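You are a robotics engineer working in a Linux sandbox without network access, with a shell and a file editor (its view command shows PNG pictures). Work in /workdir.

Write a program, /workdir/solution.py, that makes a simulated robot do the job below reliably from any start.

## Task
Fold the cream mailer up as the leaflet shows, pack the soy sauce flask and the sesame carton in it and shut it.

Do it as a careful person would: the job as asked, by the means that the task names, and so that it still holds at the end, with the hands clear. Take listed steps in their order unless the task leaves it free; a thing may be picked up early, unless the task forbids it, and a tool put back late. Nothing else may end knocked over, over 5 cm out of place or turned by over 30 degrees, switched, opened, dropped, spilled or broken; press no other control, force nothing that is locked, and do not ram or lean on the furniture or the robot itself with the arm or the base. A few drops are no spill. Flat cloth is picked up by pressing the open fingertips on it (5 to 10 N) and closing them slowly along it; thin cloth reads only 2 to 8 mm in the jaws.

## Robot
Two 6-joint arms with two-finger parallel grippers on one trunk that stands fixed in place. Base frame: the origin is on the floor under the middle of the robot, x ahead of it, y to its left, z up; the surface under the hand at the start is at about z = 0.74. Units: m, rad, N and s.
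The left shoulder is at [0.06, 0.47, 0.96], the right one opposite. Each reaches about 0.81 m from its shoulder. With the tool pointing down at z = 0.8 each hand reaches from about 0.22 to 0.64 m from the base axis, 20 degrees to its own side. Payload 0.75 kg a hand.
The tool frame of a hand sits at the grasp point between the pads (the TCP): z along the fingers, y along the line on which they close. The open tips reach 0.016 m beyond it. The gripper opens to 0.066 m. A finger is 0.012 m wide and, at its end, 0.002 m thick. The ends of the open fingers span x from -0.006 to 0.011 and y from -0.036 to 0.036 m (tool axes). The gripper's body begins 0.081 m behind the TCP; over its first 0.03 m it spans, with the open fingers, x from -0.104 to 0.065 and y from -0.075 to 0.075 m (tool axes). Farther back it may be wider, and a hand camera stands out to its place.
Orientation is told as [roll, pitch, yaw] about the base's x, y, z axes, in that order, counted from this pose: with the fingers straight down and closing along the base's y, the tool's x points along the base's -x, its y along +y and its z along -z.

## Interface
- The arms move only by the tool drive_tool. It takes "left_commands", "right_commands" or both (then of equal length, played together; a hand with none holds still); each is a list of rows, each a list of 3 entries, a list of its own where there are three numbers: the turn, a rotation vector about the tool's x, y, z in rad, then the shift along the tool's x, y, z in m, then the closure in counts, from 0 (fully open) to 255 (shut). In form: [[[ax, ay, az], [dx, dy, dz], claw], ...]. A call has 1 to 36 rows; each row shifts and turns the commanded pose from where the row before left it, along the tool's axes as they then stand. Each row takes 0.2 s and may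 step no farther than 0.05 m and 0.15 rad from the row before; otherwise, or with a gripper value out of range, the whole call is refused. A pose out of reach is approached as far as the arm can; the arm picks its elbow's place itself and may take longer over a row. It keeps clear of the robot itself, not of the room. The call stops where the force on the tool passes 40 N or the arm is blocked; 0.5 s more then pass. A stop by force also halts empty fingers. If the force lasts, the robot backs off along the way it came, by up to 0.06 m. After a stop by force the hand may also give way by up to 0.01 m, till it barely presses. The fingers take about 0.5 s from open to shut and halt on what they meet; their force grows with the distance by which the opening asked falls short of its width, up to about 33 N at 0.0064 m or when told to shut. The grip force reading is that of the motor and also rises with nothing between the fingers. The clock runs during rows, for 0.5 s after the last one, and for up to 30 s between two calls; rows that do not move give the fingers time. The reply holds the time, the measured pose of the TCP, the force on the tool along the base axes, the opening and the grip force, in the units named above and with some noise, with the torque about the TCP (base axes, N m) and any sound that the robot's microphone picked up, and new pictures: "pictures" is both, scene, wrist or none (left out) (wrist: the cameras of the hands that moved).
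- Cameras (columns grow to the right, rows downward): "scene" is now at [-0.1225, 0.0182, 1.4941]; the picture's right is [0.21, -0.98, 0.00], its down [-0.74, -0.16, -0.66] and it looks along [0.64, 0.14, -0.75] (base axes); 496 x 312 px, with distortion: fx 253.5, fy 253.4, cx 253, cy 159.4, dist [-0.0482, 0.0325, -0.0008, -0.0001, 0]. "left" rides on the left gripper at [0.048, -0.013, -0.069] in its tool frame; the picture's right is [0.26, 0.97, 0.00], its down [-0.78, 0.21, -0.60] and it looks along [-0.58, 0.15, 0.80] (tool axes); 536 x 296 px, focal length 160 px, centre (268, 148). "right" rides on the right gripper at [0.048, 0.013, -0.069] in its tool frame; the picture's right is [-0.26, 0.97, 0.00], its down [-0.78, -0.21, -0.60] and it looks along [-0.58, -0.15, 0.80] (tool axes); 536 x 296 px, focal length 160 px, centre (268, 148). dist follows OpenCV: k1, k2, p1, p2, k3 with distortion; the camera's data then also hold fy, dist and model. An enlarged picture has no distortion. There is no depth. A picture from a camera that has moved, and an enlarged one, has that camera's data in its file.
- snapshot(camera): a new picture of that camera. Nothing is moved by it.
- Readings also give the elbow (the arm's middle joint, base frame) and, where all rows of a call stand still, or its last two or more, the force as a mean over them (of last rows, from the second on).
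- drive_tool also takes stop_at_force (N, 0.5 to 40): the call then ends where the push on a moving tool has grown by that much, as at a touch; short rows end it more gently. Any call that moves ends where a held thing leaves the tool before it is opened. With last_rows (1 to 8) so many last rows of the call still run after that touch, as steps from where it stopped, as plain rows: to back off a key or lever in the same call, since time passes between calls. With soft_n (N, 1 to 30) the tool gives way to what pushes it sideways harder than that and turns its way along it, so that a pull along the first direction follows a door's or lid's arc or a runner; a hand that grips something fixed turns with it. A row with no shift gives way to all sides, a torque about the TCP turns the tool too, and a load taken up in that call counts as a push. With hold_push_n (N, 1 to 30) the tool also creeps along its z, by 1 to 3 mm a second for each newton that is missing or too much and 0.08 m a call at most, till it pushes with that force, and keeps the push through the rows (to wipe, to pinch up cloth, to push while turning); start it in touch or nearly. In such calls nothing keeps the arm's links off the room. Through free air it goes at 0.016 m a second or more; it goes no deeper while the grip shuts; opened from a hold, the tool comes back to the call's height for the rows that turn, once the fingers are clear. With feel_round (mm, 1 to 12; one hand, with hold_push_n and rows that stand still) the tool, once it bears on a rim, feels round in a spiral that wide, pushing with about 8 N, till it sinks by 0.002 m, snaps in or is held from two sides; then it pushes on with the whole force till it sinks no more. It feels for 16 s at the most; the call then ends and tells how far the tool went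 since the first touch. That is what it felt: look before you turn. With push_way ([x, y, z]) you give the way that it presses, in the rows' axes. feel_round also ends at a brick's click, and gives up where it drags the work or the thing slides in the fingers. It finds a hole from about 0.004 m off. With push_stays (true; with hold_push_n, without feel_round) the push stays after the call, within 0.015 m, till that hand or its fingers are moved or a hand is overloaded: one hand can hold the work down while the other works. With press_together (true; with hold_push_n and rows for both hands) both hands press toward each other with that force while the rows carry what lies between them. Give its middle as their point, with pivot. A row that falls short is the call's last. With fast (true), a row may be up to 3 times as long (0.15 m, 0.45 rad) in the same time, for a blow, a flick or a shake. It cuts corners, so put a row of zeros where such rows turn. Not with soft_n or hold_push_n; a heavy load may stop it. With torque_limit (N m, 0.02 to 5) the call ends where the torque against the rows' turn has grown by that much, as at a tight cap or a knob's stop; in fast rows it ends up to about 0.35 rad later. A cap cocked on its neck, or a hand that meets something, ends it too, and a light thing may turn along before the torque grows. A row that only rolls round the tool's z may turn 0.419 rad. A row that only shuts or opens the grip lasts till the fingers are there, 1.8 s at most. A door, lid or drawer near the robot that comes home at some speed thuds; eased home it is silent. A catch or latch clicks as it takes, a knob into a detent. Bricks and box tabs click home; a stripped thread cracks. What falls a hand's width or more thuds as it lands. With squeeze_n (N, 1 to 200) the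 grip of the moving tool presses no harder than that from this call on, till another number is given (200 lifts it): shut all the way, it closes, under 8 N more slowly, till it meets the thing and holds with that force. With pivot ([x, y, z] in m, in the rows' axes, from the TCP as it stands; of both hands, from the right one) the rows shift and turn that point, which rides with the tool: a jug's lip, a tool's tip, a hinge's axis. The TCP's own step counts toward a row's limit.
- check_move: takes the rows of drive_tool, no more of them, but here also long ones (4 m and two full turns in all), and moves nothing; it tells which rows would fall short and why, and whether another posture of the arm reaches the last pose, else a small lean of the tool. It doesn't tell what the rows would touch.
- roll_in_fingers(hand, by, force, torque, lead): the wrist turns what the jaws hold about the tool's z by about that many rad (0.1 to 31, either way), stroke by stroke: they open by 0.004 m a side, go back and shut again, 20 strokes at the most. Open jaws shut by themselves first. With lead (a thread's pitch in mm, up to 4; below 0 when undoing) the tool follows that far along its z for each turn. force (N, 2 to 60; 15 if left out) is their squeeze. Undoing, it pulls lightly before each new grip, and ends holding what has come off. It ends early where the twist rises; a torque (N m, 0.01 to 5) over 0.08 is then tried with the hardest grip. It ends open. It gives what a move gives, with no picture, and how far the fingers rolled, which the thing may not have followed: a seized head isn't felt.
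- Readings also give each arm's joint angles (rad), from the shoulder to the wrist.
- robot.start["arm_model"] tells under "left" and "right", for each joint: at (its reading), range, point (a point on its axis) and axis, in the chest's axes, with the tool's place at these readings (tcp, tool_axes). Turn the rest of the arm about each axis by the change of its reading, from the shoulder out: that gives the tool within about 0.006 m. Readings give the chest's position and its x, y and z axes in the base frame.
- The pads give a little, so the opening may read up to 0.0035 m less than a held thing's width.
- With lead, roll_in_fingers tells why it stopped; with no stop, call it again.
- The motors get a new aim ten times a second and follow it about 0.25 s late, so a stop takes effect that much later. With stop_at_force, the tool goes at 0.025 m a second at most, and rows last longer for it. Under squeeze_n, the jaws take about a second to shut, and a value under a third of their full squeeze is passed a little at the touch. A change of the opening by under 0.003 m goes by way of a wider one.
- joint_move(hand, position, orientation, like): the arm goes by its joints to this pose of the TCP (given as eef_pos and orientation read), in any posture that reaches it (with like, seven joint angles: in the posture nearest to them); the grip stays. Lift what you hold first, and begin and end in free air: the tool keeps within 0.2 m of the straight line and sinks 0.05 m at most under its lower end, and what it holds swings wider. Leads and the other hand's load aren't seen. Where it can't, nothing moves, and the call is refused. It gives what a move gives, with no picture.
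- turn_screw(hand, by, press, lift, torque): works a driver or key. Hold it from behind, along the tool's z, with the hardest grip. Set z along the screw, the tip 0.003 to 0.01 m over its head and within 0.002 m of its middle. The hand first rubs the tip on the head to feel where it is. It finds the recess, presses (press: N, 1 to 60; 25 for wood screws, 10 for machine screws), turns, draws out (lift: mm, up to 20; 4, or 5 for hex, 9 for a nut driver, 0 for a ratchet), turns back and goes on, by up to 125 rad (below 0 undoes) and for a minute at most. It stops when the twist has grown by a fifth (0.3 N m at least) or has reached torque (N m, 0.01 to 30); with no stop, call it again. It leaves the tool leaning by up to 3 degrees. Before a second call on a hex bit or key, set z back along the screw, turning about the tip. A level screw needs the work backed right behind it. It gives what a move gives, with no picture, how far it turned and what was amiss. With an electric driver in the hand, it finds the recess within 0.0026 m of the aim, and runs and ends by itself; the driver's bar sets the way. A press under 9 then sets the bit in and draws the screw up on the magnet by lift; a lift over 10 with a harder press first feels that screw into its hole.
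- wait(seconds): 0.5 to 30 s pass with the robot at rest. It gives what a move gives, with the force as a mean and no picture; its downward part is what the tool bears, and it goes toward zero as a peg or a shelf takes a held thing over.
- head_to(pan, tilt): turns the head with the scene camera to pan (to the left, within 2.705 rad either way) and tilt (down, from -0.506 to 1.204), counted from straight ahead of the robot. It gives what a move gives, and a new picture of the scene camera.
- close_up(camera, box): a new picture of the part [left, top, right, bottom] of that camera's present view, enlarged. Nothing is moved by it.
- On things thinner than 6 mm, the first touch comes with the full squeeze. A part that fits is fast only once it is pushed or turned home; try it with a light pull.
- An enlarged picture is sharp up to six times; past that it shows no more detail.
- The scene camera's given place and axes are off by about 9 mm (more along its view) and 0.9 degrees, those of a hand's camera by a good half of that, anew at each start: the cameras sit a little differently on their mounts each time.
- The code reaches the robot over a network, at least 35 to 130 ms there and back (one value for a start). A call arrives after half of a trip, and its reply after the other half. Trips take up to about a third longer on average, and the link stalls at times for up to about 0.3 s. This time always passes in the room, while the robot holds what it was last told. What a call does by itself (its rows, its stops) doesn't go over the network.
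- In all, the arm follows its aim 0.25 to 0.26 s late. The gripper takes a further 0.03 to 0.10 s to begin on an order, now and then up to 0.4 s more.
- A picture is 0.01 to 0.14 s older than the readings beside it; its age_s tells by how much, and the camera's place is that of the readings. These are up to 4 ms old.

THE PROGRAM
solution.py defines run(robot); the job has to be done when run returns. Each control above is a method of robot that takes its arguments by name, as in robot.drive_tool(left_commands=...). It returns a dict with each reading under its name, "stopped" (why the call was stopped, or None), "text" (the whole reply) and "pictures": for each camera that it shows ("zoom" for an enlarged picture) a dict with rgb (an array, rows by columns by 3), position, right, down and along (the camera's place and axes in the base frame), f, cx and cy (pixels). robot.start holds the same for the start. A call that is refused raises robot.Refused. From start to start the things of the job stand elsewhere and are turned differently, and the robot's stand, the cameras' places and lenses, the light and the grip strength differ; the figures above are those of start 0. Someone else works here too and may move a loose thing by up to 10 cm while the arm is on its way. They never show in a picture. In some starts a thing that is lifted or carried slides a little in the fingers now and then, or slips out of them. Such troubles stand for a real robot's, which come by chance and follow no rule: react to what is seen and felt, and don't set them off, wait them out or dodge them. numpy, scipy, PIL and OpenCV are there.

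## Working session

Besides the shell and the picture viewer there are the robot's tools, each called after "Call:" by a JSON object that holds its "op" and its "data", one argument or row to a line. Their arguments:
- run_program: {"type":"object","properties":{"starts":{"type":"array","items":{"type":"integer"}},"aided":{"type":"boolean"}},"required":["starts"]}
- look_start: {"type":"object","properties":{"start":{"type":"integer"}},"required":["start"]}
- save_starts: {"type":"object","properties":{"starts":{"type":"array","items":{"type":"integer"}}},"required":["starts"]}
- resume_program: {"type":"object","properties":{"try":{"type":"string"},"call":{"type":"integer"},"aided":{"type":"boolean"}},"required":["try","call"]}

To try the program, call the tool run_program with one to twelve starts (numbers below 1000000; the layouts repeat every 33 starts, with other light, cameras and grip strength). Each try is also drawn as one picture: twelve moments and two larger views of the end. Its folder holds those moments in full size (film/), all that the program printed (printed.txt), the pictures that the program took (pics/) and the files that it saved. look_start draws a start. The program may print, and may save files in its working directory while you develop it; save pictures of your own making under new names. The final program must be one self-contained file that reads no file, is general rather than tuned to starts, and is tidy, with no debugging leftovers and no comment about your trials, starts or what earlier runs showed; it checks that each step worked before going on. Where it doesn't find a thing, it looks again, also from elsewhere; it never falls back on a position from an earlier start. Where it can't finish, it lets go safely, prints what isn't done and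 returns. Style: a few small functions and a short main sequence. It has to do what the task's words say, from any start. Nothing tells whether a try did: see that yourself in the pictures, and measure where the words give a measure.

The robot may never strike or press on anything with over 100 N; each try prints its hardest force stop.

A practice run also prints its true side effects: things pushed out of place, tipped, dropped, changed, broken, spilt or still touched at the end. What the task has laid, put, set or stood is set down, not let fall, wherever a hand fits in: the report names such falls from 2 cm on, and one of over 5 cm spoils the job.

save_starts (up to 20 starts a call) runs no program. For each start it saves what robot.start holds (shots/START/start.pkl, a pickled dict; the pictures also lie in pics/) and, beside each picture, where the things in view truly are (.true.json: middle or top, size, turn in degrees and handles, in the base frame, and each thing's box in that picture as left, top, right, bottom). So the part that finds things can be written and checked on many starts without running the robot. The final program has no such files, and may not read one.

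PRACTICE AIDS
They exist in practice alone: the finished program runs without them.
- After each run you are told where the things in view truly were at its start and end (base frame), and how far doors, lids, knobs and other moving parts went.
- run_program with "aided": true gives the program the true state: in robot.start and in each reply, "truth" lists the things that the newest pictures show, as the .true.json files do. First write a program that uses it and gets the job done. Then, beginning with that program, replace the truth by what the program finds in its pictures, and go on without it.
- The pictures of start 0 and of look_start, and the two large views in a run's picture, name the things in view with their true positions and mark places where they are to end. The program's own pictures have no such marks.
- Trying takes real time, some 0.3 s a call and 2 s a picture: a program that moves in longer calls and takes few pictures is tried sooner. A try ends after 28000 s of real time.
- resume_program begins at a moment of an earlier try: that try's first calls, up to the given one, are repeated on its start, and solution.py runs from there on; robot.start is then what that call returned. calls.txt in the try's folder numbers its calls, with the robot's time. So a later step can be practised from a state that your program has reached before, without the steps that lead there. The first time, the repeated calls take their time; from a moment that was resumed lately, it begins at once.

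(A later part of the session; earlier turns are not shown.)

Call:
{"op": "run_program", "data": {
  "starts": [9,11,13,15,16,18],
  "aided": true
}}

```text
start 9: the program ran to its end; ended at 9 s after 8 calls; force stops 0; side effects: none; picture: runs/057_start9/film.png
truly, at the start (base frame, m): cream mailer middle [0.471, 0.287, 0.741], turned -64.0 degrees; soy sauce flask middle [0.619, -0.222, 0.759], turned -172.0 degrees; cream mailer inside top [0.474, 0.289, 0.743], turned -64.0 degrees; sesame carton middle [0.533, -0.233, 0.758], turned -179.0 degrees; cream mailer front wall middle [0.388, 0.248, 0.741], turned to 0.0 degrees (shut 90.0, open 0.0); cream mailer right front ear middle [0.441, 0.139, 0.741], turned to -0.0 degrees (shut 90.0, open 0.0); cream mailer left front ear middle [0.336, 0.357, 0.741], turned to -0.0 degrees (shut 90.0, open 0.0); cream mailer left outer wall middle [0.414, 0.406, 0.741], turned to -0.0 degrees (shut 90.0, open 0.0); cream mailer left wall top middle [0.398, 0.44, 0.741], turned to 0.0 degrees (shut 90.0, open 0.0); cream mailer right inner wall middle [0.56, 0.103, 0.741], turned to 0.0 degrees (shut 90.0, open 0.0); yellow board middle [0.577, -0.224, 0.744], turned -175.0 degrees; cream mailer right wall top middle [0.544, 0.135, 0.741], turned to 0.0 degrees (shut 90.0, open 0.0); cream mailer right outer wall middle [0.528, 0.169, 0.741], turned to -0.0 degrees (shut 90.0, open 0.0); cream mailer back wall middle [0.554, 0.328, 0.741], turned to -0.0 degrees (shut 90.0, open 0.0); cream mailer left inner wall middle [0.382, 0.472, 0.741], turned to 0.0 degrees (shut 90.0, open 0.0); cream mailer left back ear middle [0.5, 0.436, 0.741], turned to 0.0 degrees (shut 90.0, open 0.0)
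truly, at the end (base frame, m): cream mailer middle [0.471, 0.287, 0.741], turned -64.0 degrees; soy sauce flask middle [0.619, -0.222, 0.759], turned -172.0 degrees; cream mailer inside top [0.474, 0.289, 0.743], turned -64.0 degrees; sesame carton middle [0.533, -0.233, 0.758], turned -179.0 degrees; cream mailer back wall middle [0.554, 0.328, 0.741], turned to -0.0 degrees (shut 90.0, open 0.0); cream mailer right outer wall middle [0.528, 0.169, 0.741], turned to -0.0 degrees (shut 90.0, open 0.0); cream mailer right back ear middle [0.606, 0.218, 0.741], turned to 0.0 degrees (shut 90.0, open 0.0); cream mailer right wall top middle [0.544, 0.135, 0.741], turned to 0.0 degrees (shut 90.0, open 0.0); cream mailer front wall middle [0.388, 0.248, 0.741], turned to 0.0 degrees (shut 90.0, open 0.0); cream mailer right front ear middle [0.441, 0.139, 0.741], turned to -0.0 degrees (shut 90.0, open 0.0); cream mailer lid middle [0.636, 0.367, 0.741], turned to -0.0 degrees (shut 90.0, open 0.0); cream mailer right lid wing middle [0.685, 0.266, 0.741], turned to 0.0 degrees (shut 90.0, open 0.0); cream mailer right inner wall middle [0.56, 0.103, 0.741], turned to 0.0 degrees (shut 90.0, open 0.0); cream mailer left back ear middle [0.5, 0.436, 0.741], turned to 0.0 degrees (shut 90.0, open 0.0); cream mailer left outer wall middle [0.414, 0.406, 0.741], turned to -0.0 degrees (shut 90.0, open 0.0); cream mailer left front ear middle [0.336, 0.357, 0.741], turned to -0.0 degrees (shut 90.0, open 0.0)
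truly, parts that move: cream mailer front wall turns from 90 (shut) to 0 (open) degrees: 0 at the start, 0 to 0 on the way, 0 at the end; cream mailer right front ear turns from 90 (shut) to 0 (open) degrees: -0 at the start, -0 to -0 on the way, -0 at the end; cream mailer left front ear turns from 90 (shut) to 0 (open) degrees: -0 at the start, -0 to -0 on the way, -0 at the end; cream mailer left outer wall turns from 90 (shut) to 0 (open) degrees: -0 at the start, -0 to -0 on the way, -0 at the end; cream mailer left wall top turns from 90 (shut) to 0 (open) degrees: 0 at the start, 0 to 0 on the way, 0 at the end; cream mailer right inner wall turns from 90 (shut) to 0 (open) degrees: 0 at the start, 0 to 0 on the way, 0 at the end; cream mailer right wall top turns from 90 (shut) to 0 (open) degrees: 0 at the start, 0 to 0 on the way, 0 at the end; cream mailer right outer wall turns from 90 (shut) to 0 (open) degrees: -0 at the start, -0 to -0 on the way, -0 at the end
CRASH KeyError('left_joint angles') ['attempt', 'calibrate', 'hand_view', '<lambda>', '_', 'note', 'read']

start 11: the program ran to its end; ended at 8 s after 8 calls; force stops 0; side effects: none; picture: runs/057_start11/film.png
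truly, at the start (base frame, m): cream mailer middle [0.345, 0.142, 0.741], turned -69.0 degrees; soy sauce flask middle [0.33, -0.306, 0.759], turned 91.0 degrees; cream mailer inside top [0.349, 0.144, 0.743], turned -69.0 degrees; sesame carton middle [0.329, -0.22, 0.758], turned 84.0 degrees; cream mailer front wall middle [0.259, 0.11, 0.741], turned to 0.0 degrees (shut 90.0, open 0.0); cream mailer back wall middle [0.432, 0.175, 0.741], turned to -0.0 degrees (shut 90.0, open 0.0); cream mailer right outer wall middle [0.392, 0.019, 0.741], turned to -0.0 degrees (shut 90.0, open 0.0); cream mailer right front ear middle [0.303, -0.003, 0.741], turned to -0.0 degrees (shut 90.0, open 0.0); cream mailer left outer wall middle [0.299, 0.266, 0.741], turned to -0.0 degrees (shut 90.0, open 0.0); cream mailer left front ear middle [0.217, 0.223, 0.741], turned to -0.0 degrees (shut 90.0, open 0.0); yellow board middle [0.332, -0.264, 0.744], turned 88.0 degrees; cream mailer right back ear middle [0.474, 0.061, 0.741], turned to 0.0 degrees (shut 90.0, open 0.0); cream mailer right wall top middle [0.405, -0.016, 0.741], turned to 0.0 degrees (shut 90.0, open 0.0); cream mailer left back ear middle [0.388, 0.288, 0.741], turned to 0.0 degrees (shut 90.0, open 0.0); cream mailer right inner wall middle [0.418, -0.05, 0.741], turned to 0.0 degrees (shut 90.0, open 0.0); cream mailer left wall top middle [0.286, 0.3, 0.741], turned to 0.0 degrees (shut 90.0, open 0.0)
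truly, at the end (base frame, m): cream mailer middle [0.345, 0.142, 0.741], turned -69.0 degrees; soy sauce flask middle [0.33, -0.306, 0.759], turned 91.0 degrees; cream mailer inside top [0.349, 0.144, 0.743], turned -69.0 degrees; sesame carton middle [0.329, -0.22, 0.758], turned 84.0 degrees; cream mailer back wall middle [0.432, 0.175, 0.741], turned to -0.0 degrees (shut 90.0, open 0.0); cream mailer right outer wall middle [0.392, 0.019, 0.741], turned to -0.0 degrees (shut 90.0, open 0.0); cream mailer right back ear middle [0.474, 0.061, 0.741], turned to 0.0 degrees (shut 90.0, open 0.0); cream mailer right wall top middle [0.405, -0.016, 0.741], turned to 0.0 degrees (shut 90.0, open 0.0); cream mailer front wall middle [0.259, 0.11, 0.741], turned to 0.0 degrees (shut 90.0, open 0.0); cream mailer right front ear middle [0.303, -0.003, 0.741], turned to -0.0 degrees (shut 90.0, open 0.0); cream mailer lid middle [0.517, 0.207, 0.741], turned to -0.0 degrees (shut 90.0, open 0.0); cream mailer right lid wing middle [0.557, 0.103, 0.741], turned to 0.0 degrees (shut 90.0, open 0.0); cream mailer right inner wall middle [0.418, -0.05, 0.741], turned to 0.0 degrees (shut 90.0, open 0.0); cream mailer left back ear middle [0.388, 0.288, 0.741], turned to 0.0 degrees (shut 90.0, open 0.0); cream mailer left outer wall middle [0.299, 0.266, 0.741], turned to -0.0 degrees (shut 90.0, open 0.0); cream mailer left front ear middle [0.217, 0.223, 0.741], turned to -0.0 degrees (shut 90.0, open 0.0)
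truly, parts that move: cream mailer front wall turns from 90 (shut) to 0 (open) degrees: 0 at the start, 0 to 0 on the way, 0 at the end; cream mailer back wall turns from 90 (shut) to 0 (open) degrees: -0 at the start, -0 to -0 on the way, -0 at the end; cream mailer right outer wall turns from 90 (shut) to 0 (open) degrees: -0 at the start, -0 to -0 on the way, -0 at the end; cream mailer right front ear turns from 90 (shut) to 0 (open) degrees: -0 at the start, -0 to -0 on the way, -0 at the end; cream mailer left outer wall turns from 90 (shut) to 0 (open) degrees: -0 at the start, -0 to -0 on the way, -0 at the end; cream mailer left front ear turns from 90 (shut) to 0 (open) degrees: -0 at the start, -0 to -0 on the way, -0 at the end; cream mailer right back ear turns from 90 (shut) to 0 (open) degrees: 0 at the start, 0 to 0 on the way, 0 at the end; cream mailer right wall top turns from 90 (shut) to 0 (open) degrees: 0 at the start, 0 to 0 on the way, 0 at the end
CRASH KeyError('left_joint angles') ['attempt', 'calibrate', 'hand_view', '<lambda>', '_', 'note', 'read']

start 13: the program ran to its end; ended at 8 s after 8 calls; force stops 0; side effects: none; picture: runs/057_start13/film.png
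truly, at the start (base frame, m): cream mailer middle [0.347, 0.24, 0.741], turned -115.0 degrees; soy sauce flask middle [0.36, -0.224, 0.759], turned -10.0 degrees; cream mailer inside top [0.35, 0.238, 0.743], turned -115.0 degrees; sesame carton middle [0.446, -0.241, 0.758], turned -17.0 degrees; yellow board middle [0.402, -0.236, 0.744], turned -13.0 degrees; cream mailer right outer wall middle [0.291, 0.12, 0.741], turned to -0.0 degrees (shut 90.0, open 0.0); cream mailer right wall top middle [0.276, 0.087, 0.741], turned to 0.0 degrees (shut 90.0, open 0.0); cream mailer right front ear middle [0.213, 0.168, 0.741], turned to -0.0 degrees (shut 90.0, open 0.0); cream mailer right inner wall middle [0.26, 0.054, 0.741], turned to 0.0 degrees (shut 90.0, open 0.0); cream mailer right back ear middle [0.378, 0.092, 0.741], turned to 0.0 degrees (shut 90.0, open 0.0); cream mailer right lid wing middle [0.466, 0.061, 0.741], turned to 0.0 degrees (shut 90.0, open 0.0); cream mailer front wall middle [0.263, 0.279, 0.741], turned to 0.0 degrees (shut 90.0, open 0.0); cream mailer back wall middle [0.431, 0.201, 0.741], turned to -0.0 degrees (shut 90.0, open 0.0); cream mailer lid middle [0.513, 0.163, 0.741], turned to -0.0 degrees (shut 90.0, open 0.0); cream mailer left front ear middle [0.315, 0.388, 0.741], turned to -0.0 degrees (shut 90.0, open 0.0); cream mailer left outer wall middle [0.402, 0.36, 0.741], turned to -0.0 degrees (shut 90.0, open 0.0)
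truly, at the end (base frame, m): cream mailer middle [0.347, 0.24, 0.741], turned -115.0 degrees; soy sauce flask middle [0.36, -0.224, 0.759], turned -10.0 degrees; cream mailer inside top [0.35, 0.238, 0.743], turned -115.0 degrees; sesame carton middle [0.446, -0.241, 0.758], turned -17.0 degrees; cream mailer back wall middle [0.431, 0.201, 0.741], turned to -0.0 degrees (shut 90.0, open 0.0); cream mailer right back ear middle [0.378, 0.092, 0.741], turned to 0.0 degrees (shut 90.0, open 0.0); cream mailer lid middle [0.513, 0.163, 0.741], turned to -0.0 degrees (shut 90.0, open 0.0); cream mailer left back ear middle [0.48, 0.312, 0.741], turned to 0.0 degrees (shut 90.0, open 0.0); cream mailer right outer wall middle [0.291, 0.12, 0.741], turned to -0.0 degrees (shut 90.0, open 0.0); cream mailer left outer wall middle [0.402, 0.36, 0.741], turned to -0.0 degrees (shut 90.0, open 0.0); cream mailer front wall middle [0.263, 0.279, 0.741], turned to 0.0 degrees (shut 90.0, open 0.0); cream mailer right lid wing middle [0.466, 0.061, 0.741], turned to 0.0 degrees (shut 90.0, open 0.0); cream mailer left lid wing middle [0.56, 0.264, 0.741], turned to 0.0 degrees (shut 90.0, open 0.0); cream mailer right wall top middle [0.276, 0.087, 0.741], turned to 0.0 degrees (shut 90.0, open 0.0); cream mailer left wall top middle [0.418, 0.393, 0.741], turned to 0.0 degrees (shut 90.0, open 0.0); cream mailer right front ear middle [0.213, 0.168, 0.741], turned to -0.0 degrees (shut 90.0, open 0.0)
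truly, parts that move: cream mailer right outer wall turns from 90 (shut) to 0 (open) degrees: -0 at the start, -0 to -0 on the way, -0 at the end; cream mailer right wall top turns from 90 (shut) to 0 (open) degrees: 0 at the start, 0 to 0 on the way, 0 at the end; cream mailer right front ear turns from 90 (shut) to 0 (open) degrees: -0 at the start, -0 to -0 on the way, -0 at the end; cream mailer right inner wall turns from 90 (shut) to 0 (open) degrees: 0 at the start, 0 to 0 on the way, 0 at the end; cream mailer right back ear turns from 90 (shut) to 0 (open) degrees: 0 at the start, 0 to 0 on the way, 0 at the end; cream mailer right lid wing turns from 90 (shut) to 0 (open) degrees: 0 at the start, 0 to 0 on the way, 0 at the end; cream mailer front wall turns from 90 (shut) to 0 (open) degrees: 0 at the start, 0 to 0 on the way, 0 at the end; cream mailer back wall turns from 90 (shut) to 0 (open) degrees: -0 at the start, -0 to -0 on the way, -0 at the end
CRASH KeyError('left_joint angles') ['attempt', 'calibrate', 'hand_view', '<lambda>', '_', 'note', 'read']

start 15: the program ran to its end; ended at 8 s after 8 calls; force stops 0; side effects: none; picture: runs/057_start15/film.png
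truly, at the start (base frame, m): cream mailer middle [0.319, 0.122, 0.741], turned -62.0 degrees; soy sauce flask middle [0.431, -0.308, 0.759], turned 77.0 degrees; cream mailer inside top [0.322, 0.124, 0.743], turned -62.0 degrees; sesame carton middle [0.452, -0.224, 0.758], turned 70.0 degrees; cream mailer back wall middle [0.401, 0.165, 0.741], turned to -0.0 degrees (shut 90.0, open 0.0); cream mailer front wall middle [0.237, 0.079, 0.741], turned to 0.0 degrees (shut 90.0, open 0.0); cream mailer left outer wall middle [0.257, 0.239, 0.741], turned to -0.0 degrees (shut 90.0, open 0.0); cream mailer left back ear middle [0.343, 0.272, 0.741], turned to 0.0 degrees (shut 90.0, open 0.0); cream mailer left front ear middle [0.181, 0.187, 0.741], turned to -0.0 degrees (shut 90.0, open 0.0); cream mailer left wall top middle [0.24, 0.271, 0.741], turned to 0.0 degrees (shut 90.0, open 0.0); cream mailer right outer wall middle [0.38, 0.005, 0.741], turned to -0.0 degrees (shut 90.0, open 0.0); cream mailer right back ear middle [0.456, 0.057, 0.741], turned to 0.0 degrees (shut 90.0, open 0.0); cream mailer lid middle [0.481, 0.208, 0.741], turned to -0.0 degrees (shut 90.0, open 0.0); cream mailer right front ear middle [0.295, -0.028, 0.741], turned to -0.0 degrees (shut 90.0, open 0.0); cream mailer left inner wall middle [0.223, 0.303, 0.741], turned to 0.0 degrees (shut 90.0, open 0.0); cream mailer left lid wing middle [0.429, 0.307, 0.741], turned to 0.0 degrees (shut 90.0, open 0.0)
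truly, at the end (base frame, m): cream mailer middle [0.319, 0.122, 0.741], turned -62.0 degrees; soy sauce flask middle [0.431, -0.308, 0.759], turned 77.0 degrees; cream mailer inside top [0.322, 0.124, 0.743], turned -62.0 degrees; sesame carton middle [0.452, -0.224, 0.758], turned 70.0 degrees; cream mailer back wall middle [0.401, 0.165, 0.741], turned to -0.0 degrees (shut 90.0, open 0.0); cream mailer right back ear middle [0.456, 0.057, 0.741], turned to 0.0 degrees (shut 90.0, open 0.0); cream mailer right outer wall middle [0.38, 0.005, 0.741], turned to -0.0 degrees (shut 90.0, open 0.0); cream mailer front wall middle [0.237, 0.079, 0.741], turned to 0.0 degrees (shut 90.0, open 0.0); cream mailer left back ear middle [0.343, 0.272, 0.741], turned to 0.0 degrees (shut 90.0, open 0.0); cream mailer lid middle [0.481, 0.208, 0.741], turned to -0.0 degrees (shut 90.0, open 0.0); cream mailer left outer wall middle [0.257, 0.239, 0.741], turned to -0.0 degrees (shut 90.0, open 0.0); cream mailer right wall top middle [0.398, -0.027, 0.741], turned to 0.0 degrees (shut 90.0, open 0.0); cream mailer right front ear middle [0.295, -0.028, 0.741], turned to -0.0 degrees (shut 90.0, open 0.0); cream mailer right lid wing middle [0.534, 0.109, 0.741], turned to 0.0 degrees (shut 90.0, open 0.0); cream mailer left wall top middle [0.24, 0.271, 0.741], turned to 0.0 degrees (shut 90.0, open 0.0); cream mailer left lid wing middle [0.429, 0.307, 0.741], turned to 0.0 degrees (shut 90.0, open 0.0)
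truly, parts that move: cream mailer back wall turns from 90 (shut) to 0 (open) degrees: -0 at the start, -0 to -0 on the way, -0 at the end; cream mailer front wall turns from 90 (shut) to 0 (open) degrees: 0 at the start, 0 to 0 on the way, 0 at the end; cream mailer left outer wall turns from 90 (shut) to 0 (open) degrees: -0 at the start, -0 to -0 on the way, -0 at the end; cream mailer left back ear turns from 90 (shut) to 0 (open) degrees: 0 at the start, 0 to 0 on the way, 0 at the end; cream mailer left front ear turns from 90 (shut) to 0 (open) degrees: -0 at the start, -0 to -0 on the way, -0 at the end; cream mailer left wall top turns from 90 (shut) to 0 (open) degrees: 0 at the start, 0 to 0 on the way, 0 at the end; cream mailer right outer wall turns from 90 (shut) to 0 (open) degrees: -0 at the start, -0 to -0 on the way, -0 at the end; cream mailer right back ear turns from 90 (shut) to 0 (open) degrees: 0 at the start, 0 to 0 on the way, 0 at the end
CRASH KeyError('left_joint angles') ['attempt', 'calibrate', 'hand_view', '<lambda>', '_', 'note', 'read']

start 16: the program ran to its end; ended at 8 s after 8 calls; force stops 0; side effects: none; picture: runs/057_start16/film.png
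truly, at the start (base frame, m): cream mailer middle [0.359, 0.13, 0.741], turned -71.0 degrees; soy sauce flask middle [0.403, -0.256, 0.759], turned 170.0 degrees; cream mailer inside top [0.363, 0.131, 0.743], turned -71.0 degrees; sesame carton middle [0.317, -0.24, 0.758], turned 163.0 degrees; cream mailer front wall middle [0.272, 0.099, 0.741], turned to 0.0 degrees (shut 90.0, open 0.0); cream mailer back wall middle [0.446, 0.16, 0.741], turned to -0.0 degrees (shut 90.0, open 0.0); cream mailer left outer wall middle [0.315, 0.254, 0.741], turned to -0.0 degrees (shut 90.0, open 0.0); cream mailer left front ear middle [0.233, 0.214, 0.741], turned to -0.0 degrees (shut 90.0, open 0.0); cream mailer right outer wall middle [0.403, 0.005, 0.741], turned to -0.0 degrees (shut 90.0, open 0.0); cream mailer right front ear middle [0.313, -0.015, 0.741], turned to -0.0 degrees (shut 90.0, open 0.0); cream mailer left back ear middle [0.405, 0.274, 0.741], turned to 0.0 degrees (shut 90.0, open 0.0); cream mailer left wall top middle [0.303, 0.289, 0.741], turned to 0.0 degrees (shut 90.0, open 0.0); cream mailer right back ear middle [0.485, 0.045, 0.741], turned to 0.0 degrees (shut 90.0, open 0.0); cream mailer right wall top middle [0.415, -0.03, 0.741], turned to 0.0 degrees (shut 90.0, open 0.0); cream mailer left inner wall middle [0.291, 0.323, 0.741], turned to 0.0 degrees (shut 90.0, open 0.0); cream mailer lid middle [0.532, 0.19, 0.741], turned to -0.0 degrees (shut 90.0, open 0.0)
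truly, at the end (base frame, m): cream mailer middle [0.359, 0.13, 0.741], turned -71.0 degrees; soy sauce flask middle [0.403, -0.256, 0.759], turned 170.0 degrees; cream mailer inside top [0.363, 0.131, 0.743], turned -71.0 degrees; sesame carton middle [0.317, -0.24, 0.758], turned 163.0 degrees; cream mailer back wall middle [0.446, 0.16, 0.741], turned to -0.0 degrees (shut 90.0, open 0.0); cream mailer right back ear middle [0.485, 0.045, 0.741], turned to 0.0 degrees (shut 90.0, open 0.0); cream mailer right outer wall middle [0.403, 0.005, 0.741], turned to -0.0 degrees (shut 90.0, open 0.0); cream mailer front wall middle [0.272, 0.099, 0.741], turned to 0.0 degrees (shut 90.0, open 0.0); cream mailer right wall top middle [0.415, -0.03, 0.741], turned to 0.0 degrees (shut 90.0, open 0.0); cream mailer lid middle [0.532, 0.19, 0.741], turned to -0.0 degrees (shut 90.0, open 0.0); cream mailer right front ear middle [0.313, -0.015, 0.741], turned to -0.0 degrees (shut 90.0, open 0.0); cream mailer left back ear middle [0.405, 0.274, 0.741], turned to 0.0 degrees (shut 90.0, open 0.0); cream mailer right lid wing middle [0.569, 0.085, 0.741], turned to 0.0 degrees (shut 90.0, open 0.0); cream mailer left outer wall middle [0.315, 0.254, 0.741], turned to -0.0 degrees (shut 90.0, open 0.0); cream mailer right inner wall middle [0.427, -0.064, 0.741], turned to 0.0 degrees (shut 90.0, open 0.0); cream mailer left front ear middle [0.233, 0.214, 0.741], turned to -0.0 degrees (shut 90.0, open 0.0)
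truly, parts that move: cream mailer front wall turns from 90 (shut) to 0 (open) degrees: 0 at the start, 0 to 0 on the way, 0 at the end; cream mailer back wall turns from 90 (shut) to 0 (open) degrees: -0 at the start, -0 to -0 on the way, -0 at the end; cream mailer left outer wall turns from 90 (shut) to 0 (open) degrees: -0 at the start, -0 to -0 on the way, -0 at the end; cream mailer left front ear turns from 90 (shut) to 0 (open) degrees: -0 at the start, -0 to -0 on the way, -0 at the end; cream mailer right outer wall turns from 90 (shut) to 0 (open) degrees: -0 at the start, -0 to -0 on the way, -0 at the end; cream mailer right front ear turns from 90 (shut) to 0 (open) degrees: -0 at the start, -0 to -0 on the way, -0 at the end; cream mailer left back ear turns from 90 (shut) to 0 (open) degrees: 0 at the start, 0 to 0 on the way, 0 at the end; cream mailer left wall top turns from 90 (shut) to 0 (open) degrees: 0 at the start, 0 to 0 on the way, 0 at the end
CRASH KeyError('left_joint angles') ['attempt', 'calibrate', 'hand_view', '<lambda>', '_', 'note', 'read']

start 18: the program ran to its end; ended at 8 s after 8 calls; force stops 0; side effects: none; picture: runs/057_start18/film.png
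truly, at the start (base frame, m): cream mailer middle [0.337, 0.267, 0.741], turned -102.0 degrees; soy sauce flask middle [0.431, -0.107, 0.759], turned 165.0 degrees; cream mailer inside top [0.341, 0.266, 0.743], turned -102.0 degrees; sesame carton middle [0.347, -0.084, 0.758], turned 158.0 degrees; cream mailer right inner wall middle [0.293, 0.066, 0.741], turned to 0.0 degrees (shut 90.0, open 0.0); cream mailer right wall top middle [0.301, 0.102, 0.741], turned to 0.0 degrees (shut 90.0, open 0.0); yellow board middle [0.39, -0.093, 0.744], turned 162.0 degrees; cream mailer front wall middle [0.247, 0.286, 0.741], turned to 0.0 degrees (shut 90.0, open 0.0); cream mailer left outer wall middle [0.365, 0.396, 0.741], turned to -0.0 degrees (shut 90.0, open 0.0); cream mailer right outer wall middle [0.309, 0.138, 0.741], turned to -0.0 degrees (shut 90.0, open 0.0); cream mailer left front ear middle [0.273, 0.405, 0.741], turned to -0.0 degrees (shut 90.0, open 0.0); cream mailer back wall middle [0.427, 0.247, 0.741], turned to -0.0 degrees (shut 90.0, open 0.0); cream mailer left wall top middle [0.372, 0.432, 0.741], turned to 0.0 degrees (shut 90.0, open 0.0); cream mailer left back ear middle [0.451, 0.366, 0.741], turned to 0.0 degrees (shut 90.0, open 0.0); cream mailer right back ear middle [0.4, 0.129, 0.741], turned to 0.0 degrees (shut 90.0, open 0.0); cream mailer right front ear middle [0.222, 0.168, 0.741], turned to -0.0 degrees (shut 90.0, open 0.0)
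truly, at the end (base frame, m): cream mailer middle [0.337, 0.267, 0.741], turned -102.0 degrees; soy sauce flask middle [0.431, -0.107, 0.759], turned 165.0 degrees; cream mailer inside top [0.341, 0.266, 0.743], turned -102.0 degrees; sesame carton middle [0.347, -0.084, 0.758], turned 158.0 degrees; cream mailer back wall middle [0.427, 0.247, 0.741], turned to -0.0 degrees (shut 90.0, open 0.0); cream mailer right back ear middle [0.4, 0.129, 0.741], turned to 0.0 degrees (shut 90.0, open 0.0); cream mailer right outer wall middle [0.309, 0.138, 0.741], turned to -0.0 degrees (shut 90.0, open 0.0); cream mailer lid middle [0.516, 0.228, 0.741], turned to -0.0 degrees (shut 90.0, open 0.0); cream mailer front wall middle [0.247, 0.286, 0.741], turned to 0.0 degrees (shut 90.0, open 0.0); cream mailer left back ear middle [0.451, 0.366, 0.741], turned to 0.0 degrees (shut 90.0, open 0.0); cream mailer left outer wall middle [0.365, 0.396, 0.741], turned to -0.0 degrees (shut 90.0, open 0.0); cream mailer right wall top middle [0.301, 0.102, 0.741], turned to 0.0 degrees (shut 90.0, open 0.0); cream mailer right lid wing middle [0.493, 0.118, 0.741], turned to 0.0 degrees (shut 90.0, open 0.0); cream mailer right front ear middle [0.222, 0.168, 0.741], turned to -0.0 degrees (shut 90.0, open 0.0); cream mailer left lid wing middle [0.54, 0.337, 0.741], turned to 0.0 degrees (shut 90.0, open 0.0); cream mailer left wall top middle [0.372, 0.432, 0.741], turned to 0.0 degrees (shut 90.0, open 0.0)
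truly, parts that move: cream mailer right inner wall turns from 90 (shut) to 0 (open) degrees: 0 at the start, 0 to 0 on the way, 0 at the end; cream mailer right wall top turns from 90 (shut) to 0 (open) degrees: 0 at the start, 0 to 0 on the way, 0 at the end; cream mailer front wall turns from 90 (shut) to 0 (open) degrees: 0 at the start, 0 to 0 on the way, 0 at the end; cream mailer left outer wall turns from 90 (shut) to 0 (open) degrees: -0 at the start, -0 to -0 on the way, -0 at the end; cream mailer right outer wall turns from 90 (shut) to 0 (open) degrees: -0 at the start, -0 to -0 on the way, -0 at the end; cream mailer left front ear turns from 90 (shut) to 0 (open) degrees: -0 at the start, -0 to -0 on the way, -0 at the end; cream mailer back wall turns from 90 (shut) to 0 (open) degrees: -0 at the start, -0 to -0 on the way, -0 at the end; cream mailer left wall top turns from 90 (shut) to 0 (open) degrees: 0 at the start, 0 to 0 on the way, 0 at the end
CRASH KeyError('left_joint angles') ['attempt', 'calibrate', 'hand_view', '<lambda>', '_', 'note', 'read']
```

```bash
cd /workdir; ls; wc -l dev/*.py; cat dev/arm.py
```

```text
build.sh
dev
mont.py
p.sh
pics
runs
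shots
solution.py
start0
v.py
  1205 dev/aided_056.py
    48 dev/an2.py
   283 dev/arm.py
    37 dev/base.py
     3 dev/blob.py
    80 dev/calib.py
   104 dev/dbg.py
    65 dev/dry.py
    41 dev/fit0.py
   321 dev/fold.py
    62 dev/geo.py
    79 dev/goods.py
   106 dev/head.py
     3 dev/lib.py
    40 dev/main.py
    25 dev/maps.py
    76 dev/model.py
   164 dev/pack.py
    59 dev/plan.py
     5 dev/tools.py
   145 dev/track.py
    59 dev/tv.py
    95 dev/vision.py
    23 dev/w1.py
  3128 total

# ---------------------------------------------------------------- arms

TIP = 0.016
WRIST_TO_TIP = 0.1997 + TIP
UPPER, UPPER_BEND, FOREARM = np.hypot(0.3, 0.05955), np.arctan2(0.05955, 0.3), 0.3
FLANGE = np.array([[0, 0, 1], [0, 1, 0], [-1, 0, 0.0]])
LOW = np.array([-3.0, -1.78, 0.06, -3.0, -1.80, -3.0])
HIGH = np.array([3.0, 1.19, 3.07, 3.0, 2.16, 3.0])
FRICTION = np.radians([0.1, 0.8, 0.5, 0.25, 0.2, 0.3])
SAG = np.radians([0.0, 0.15, 0.11, 0.7, 0.7, 0.0])
OPEN, SHUT = 0.066, 0.0


def forward(shoulder, q):
    """Fingertip pose, elbow and wrist for the joint angles q."""
    R1 = rz(q[0]) @ ry(q[1])
    R2 = R1 @ ry(q[2] - np.pi / 2)
    elbow = shoulder + R1 @ (0.05955, 0, 0.3)
    wrist = elbow + R2[:, 0] * FOREARM
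    R = R2 @ rx(q[3]) @ ry(q[4]) @ rx(q[5]) @ FLANGE
    return frame(R, wrist + R[:, 2] * WRIST_TO_TIP), elbow, wrist


def inverse(shoulder, T):
    """The postures that give the fingertip pose T, joint limits aside."""
    d = T[:3, 3] - T[:3, 2] * WRIST_TO_TIP - shoulder
    span = np.linalg.norm(d)
    if span > UPPER + FOREARM - 0.004:
        return []
    q0 = np.arctan2(d[1], d[0])
    lift = np.arctan2(d[2], np.hypot(d[0], d[1])) + np.arccos((UPPER ** 2 + span ** 2 - FOREARM ** 2) / (2 * UPPER * span))
    bend = np.pi - np.arccos((UPPER ** 2 + FOREARM ** 2 - span ** 2) / (2 * UPPER * FOREARM))
    q1 = np.pi / 2 - lift - UPPER_BEND
    q2 = bend - lift + np.pi / 2 - q1
    M = (rz(q0) @ ry(q1 + q2 - np.pi / 2)).T @ T[:3, :3] @ FLANGE.T
    pitch = np.arccos(np.clip(M[0, 0], -1, 1))
    return [np.array([q0, q1, q2, np.arctan2(s * M[1, 0], -s * M[2, 0]), s * pitch, np.arctan2(s * M[0, 1], s * M[0, 2])])
            for s in (1, -1)]


def gravity(q, press=0.0):
    """The torque on each joint from the arm's weight, and from pressing down with the fingertips."""
    T, elbow, wrist = forward(np.zeros(3), q)
    across, along = rz(q[0])[:, 1], unit(wrist - elbow)
    load = -press / 9.81
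    hand = 0.81 * (T[:3, :3] @ (-0.018, 0, 0.095)) + load * (T[:3, 3] - wrist)
    fore = 0.73 * 0.185 * along + (0.81 + load) * (wrist - elbow) + hand
    upper = (0.79 * 0.65 + 1.54 + load) * elbow + fore
    pitch_axis = turn(along * q[3]) @ across
    return -9.81 * np.array([0] + [axis @ np.cross(m, UP) for axis, m in
                                   ((across, upper), (across, fore), (along, hand), (pitch_axis, hand))] + [0])


class Arm:
    """One arm with its calibration, its last readings and its standing command."""

    def __init__(self, name, reading):
        self.name, self.side = name, SIDES[name]
        self.shoulder = np.array([0.06, 0.47 * self.side, 0.96])
        self.signs = np.array([-self.side, 1, 1, -self.side, 1, -self.side])
        self.errors = np.zeros(15)      # joint zeros, shoulder shift, camera shift, camera turn
        self.opening, self.press, self.bias = OPEN, 0.0, 0.0
        self.rest = None                # while it bears something: the pose in which that is set down
        self.read(reading)
        T = forward(self.shoulder, self.q)[0]
        self.mount = np.linalg.inv(T) @ Camera(reading['pictures'][name]).pose
        self.command = self.q.copy()
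        self.lead = np.zeros(6)
        self.aim = self.pose

    def read(self, reading):
        self.q = np.delete(reading[self.name + '_joint angles'], 2) * self.signs
        tcp = frame(Rotation.from_euler('xyz', reading[self.name + '_orientation']).as_matrix() @ DOWN, reading[self.name + '_eef_pos'])
        exact = inverse(self.shoulder, shifted(tcp, tcp[:3, 2] * TIP))
        if exact and abs(self.q[4]) > 0.15:
            self.q = min(exact, key=lambda q: np.abs(q - self.q).max())
        self.width = reading[self.name + '_grip_width']

    def pose_at(self, q, errors=None):
        errors = self.errors if errors is None else errors
        return forward(self.shoulder + errors[6:9], q + errors[:6])[0]

    def camera_at(self, q, errors=None):
        errors = self.errors if errors is None else errors
        return self.pose_at(q, errors) @ self.mount @ frame(turn(errors[12:]), errors[9:12])

    @property
    def pose(self):
        return self.pose_at(self.q)

    def postures(self, T):
        """The readings, within the joints' limits, at which the fingertips are truly at T."""
        found = [q - self.errors[:6] for q in inverse(self.shoulder + self.errors[6:9], T)]
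        return [q for q in found if np.all(q > LOW) and np.all(q < HIGH)]

    def posture(self, T):
        found = [q for q in self.postures(T) if q[4] > 0]
        require(found, f'the {self.name} arm cannot reach {T[:3, 3].round(3)}')
        return found[0]

    def ease(self, T):
        """How far T is from the end of the arm's reach (in dm), and from the joints' limits and a straight wrist (in rad)."""
        reach = 10 * (UPPER + FOREARM - 0.005 - np.linalg.norm(T[:3, 3] - T[:3, 2] * WRIST_TO_TIP - self.shoulder - self.errors[6:9]))
        postures = [q - self.errors[:6] for q in inverse(self.shoulder + self.errors[6:9], T)[:1]]
        return min([reach] + [min(*(q - LOW), *(HIGH - q), q[4] - 0.15) for q in postures])

    def tcp(self, q):
        T = forward(self.shoulder, q)[0]
        return shifted(T, -TIP * T[:3, 2])

    def line(self, pose=None, opening=None, press=None):
        """The way from the present aim to a new one, as a function of 0..1. Wide turns follow the joints."""
        A, v, a = self.aim, self.opening, self.press
        B, w, b = (old if new is None else new for old, new in zip((A, v, a), (pose, opening, press)))
        first = self.posture(A)
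        last = self.posture(B)

        def point(t):
            T = between(A, B, t)
            if gap(A, B)[1] > 0.6:
                T[:3, :3] = self.pose_at(first + t * (last - first))[:3, :3]
            return T, v + t * (w - v), a + t * (b - a)
        return point

    def target(self, T, opening, press):
        """The command that takes the fingertips on to T, leading each joint by its friction and its load."""
        last, q = self.posture(self.aim), self.posture(T)
        require(np.abs(q - last).max() < 1.5, f'the {self.name} wrist would have to flip')
        free = np.array([1, not press, not press, 1, 1, 1])
        self.lead = np.clip(self.lead + 4 * free * (q - last), -FRICTION, FRICTION)
        self.aim, self.opening, self.press = T, opening, press
        return q + self.lead - SAG * gravity(q, press) + (self.bias, 0, 0, 0, 0, 0), opening

    def row(self, command, opening):
        step = np.linalg.inv(self.tcp(self.command)) @ self.tcp(command)
        self.command = command
        return [rotvec(step[:3, :3]).tolist(), step[:3, 3].tolist(), round(255 * (1 - opening / OPEN))]


def at(pose=None, opening=None, press=None):
    """A way point; what is left out stays as it is."""
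    return pose, opening, press


PINCH, PINCHED = [at(opening=SHUT), at(), at()], 0.0012


class Rig:
    """Both arms and the cameras."""

    def __init__(self, robot):
        self.robot = robot
        self.left, self.right = Arm('left', robot.start), Arm('right', robot.start)
        self.arms = (self.left, self.right)
        self.scene = Camera(robot.start['pictures']['scene'])
        self.clicks = 0

    def note(self, reply):
        self.clicks += ' '.join(re.findall('heard:.*', reply['text'])).count('click')
        for arm in self.arms:
            arm.read(reply)
        return reply

    def wait(self, seconds):
        self.note(self.robot.wait(seconds=seconds))

    def view(self):
        """A new picture of the scene camera."""
        return Camera(self.robot.snapshot(camera='scene')['pictures']['scene'], self.scene.pose)

    def hand_view(self, arm):
        return Camera(self.note(self.robot.snapshot(camera=arm.name))['pictures'][arm.name], arm.camera_at(arm.q))

    def zoom(self, points, margin=4):
        """An enlarged picture of the points, by the scene camera."""
        wide, pixels = self.scene, self.scene.project(points)
        low, high = pixels.min(0) - margin, pixels.max(0) + margin
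        size = np.minimum(wide.size * max(((high - low) / wide.size).max(), 1 / 6), wide.size)
        low = np.clip((low + high - size) / 2, 0, wide.size - size)
        return Camera(self.robot.close_up(camera='scene', box=np.r_[low, low + size].astype(int).tolist())['pictures']['zoom'], wide.pose)

    def turn_head(self, point):
        d = point - self.scene.pose[:3, 3]
        reply = self.robot.head_to(pan=float(np.arctan2(d[1], d[0])), tilt=float(min(np.arctan2(-d[2], np.hypot(d[0], d[1])), 1.2)))
        self.scene = Camera(reply['pictures']['scene'])

    def jump(self, arm, T):
        """Go by the joints, through free air."""
        require(arm.postures(T), f'the {arm.name} arm cannot reach {T[:3, 3].round(3)}')
        q = max(arm.postures(T), key=lambda q: q[4])
        arm.lead = FRICTION * np.sign(q - arm.q)
        command = q + arm.lead - SAG * gravity(q)
        tcp = arm.tcp(command)
        reply = self.note(self.robot.joint_move(hand=arm.name, position=tcp[:3, 3].tolist(),
                                                orientation=Rotation.from_matrix(tcp[:3, :3] @ DOWN).as_euler('xyz').tolist(),
                                                like=np.insert(command * arm.signs, 2, 0).tolist()))
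        arm.command, arm.aim = command, T
        if reply['stopped']:
            self.slacken()
            raise Failed('a move was stopped: ' + reply['stopped'])

    def slacken(self):
        """Any stop leaves both arms commanded to where they are."""
        for arm in self.arms:
            arm.command = arm.q - SAG * gravity(arm.q)

    def play(self, targets):
        """Send the arms' commands. Where it stops merely because a grip has run empty, the move is taken up again."""
        while any(targets.values()):
            rows = {arm.name + '_commands': [arm.row(*t) for t in some[:36]] for arm, some in targets.items()}
            stopped = self.note(self.robot.drive_tool(**rows))['stopped']
            if not stopped:
                targets = {arm: some[36:] for arm, some in targets.items()}
                continue
            count, row = max(map(len, targets.values())), re.search(r'row (\d+)', stopped)
            targets = {arm: targets.get(arm, [(arm.command, arm.opening)] * count)[int(row[1]) - 1 if row else 0:] for arm in self.arms}
            self.slacken()
            for arm, some in targets.items():
                command, opening = some[0]
                some[:0] = [(arm.command + t * (command - arm.command), opening) for t in (1 / 3, 2 / 3)]
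            if 'left the tool' not in stopped:
                for arm, some in targets.items():
                    arm.opening, arm.press = some[0][1], 0.0
                raise Failed('a move was stopped: ' + stopped)

    def move(self, paths, step=0.025):
        """Take each arm through its way points, in step with the other."""
        rows = {arm: [] for arm in paths}
        for leg in range(max(len(path) for path in paths.values())):
            lines, count = {}, 1
            for arm, path in paths.items():
                point = path[leg] if leg < len(path) else at()
                lines[arm] = arm.line(*point) if isinstance(point, tuple) else arm.line(point)
                samples = [lines[arm](t) for t in np.linspace(0, 1, 7)]
                for (A, _, a), (B, _, b) in zip(samples, samples[1:]):
                    count = max(count, int(np.ceil(6 * np.max(np.r_[gap(A, B), abs(b - a)] / (step, 0.125, 8.1)))))
            for arm, line in lines.items():
                rows[arm] += [arm.target(*line(t)) for t in np.arange(1, count + 1) / count]
        self.play(rows)

    def insist(self, arm, path):
        """Push through the way points one by one, making up for the soft waist joint's give."""
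        for point in path:
            self.move({arm: [point]})
            arm.bias += np.clip(1.2 * (arm.posture(arm.aim)[0] - arm.q[0]), -0.03, 0.03)
            arm.bias = np.clip(arm.bias, -0.075, 0.075)

    def touch(self, arm, T, way=()):
        """Set the fingertips down gently at T. Returns how far from T they came to rest."""
        self.move({arm: [*way] + [shifted(T, height * UP) for height in (0.016, 0.007, 0.003, 0.001)] + [at(T, press=2)]})
        offset = arm.pose[:3, 3] - T[:3, 3]
        arm.aim = shifted(T, offset)
        return offset


def park(rig, arm):
    rig.jump(arm, tool((0.30, 0.45 * arm.side, 1.0), -UP, -AHEAD))


def withdraw(arm, opening):
    """The way points on which a hand lets go and leaves the work."""
    return [at(opening=opening, press=0), at(), backed(arm.aim, 0.075), shifted(arm.aim, (-0.02, 0.2 * arm.side, 0.13))]


def let_go(rig):
    """From any state: set down what is borne, open the hands and take them away."""
    for arm in rig.arms:
        arm.aim, arm.bias = arm.pose, 0.0
    for arm in sorted(rig.arms, key=lambda arm: arm.rest is not None):
        if arm.rest is not None:
            try_move(rig, arm, [shifted(arm.rest, (arm.aim[2, 3] - arm.rest[2, 3]) * UP), arm.rest])
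            arm.rest = None
        for point in withdraw(arm, min(arm.width + 0.025, OPEN)):
            try_move(rig, arm, [point])
        park(rig, arm)


def try_move(rig, arm, path):
    try:
        rig.move({arm: path})
    except Failed:
        arm.aim = arm.pose
```

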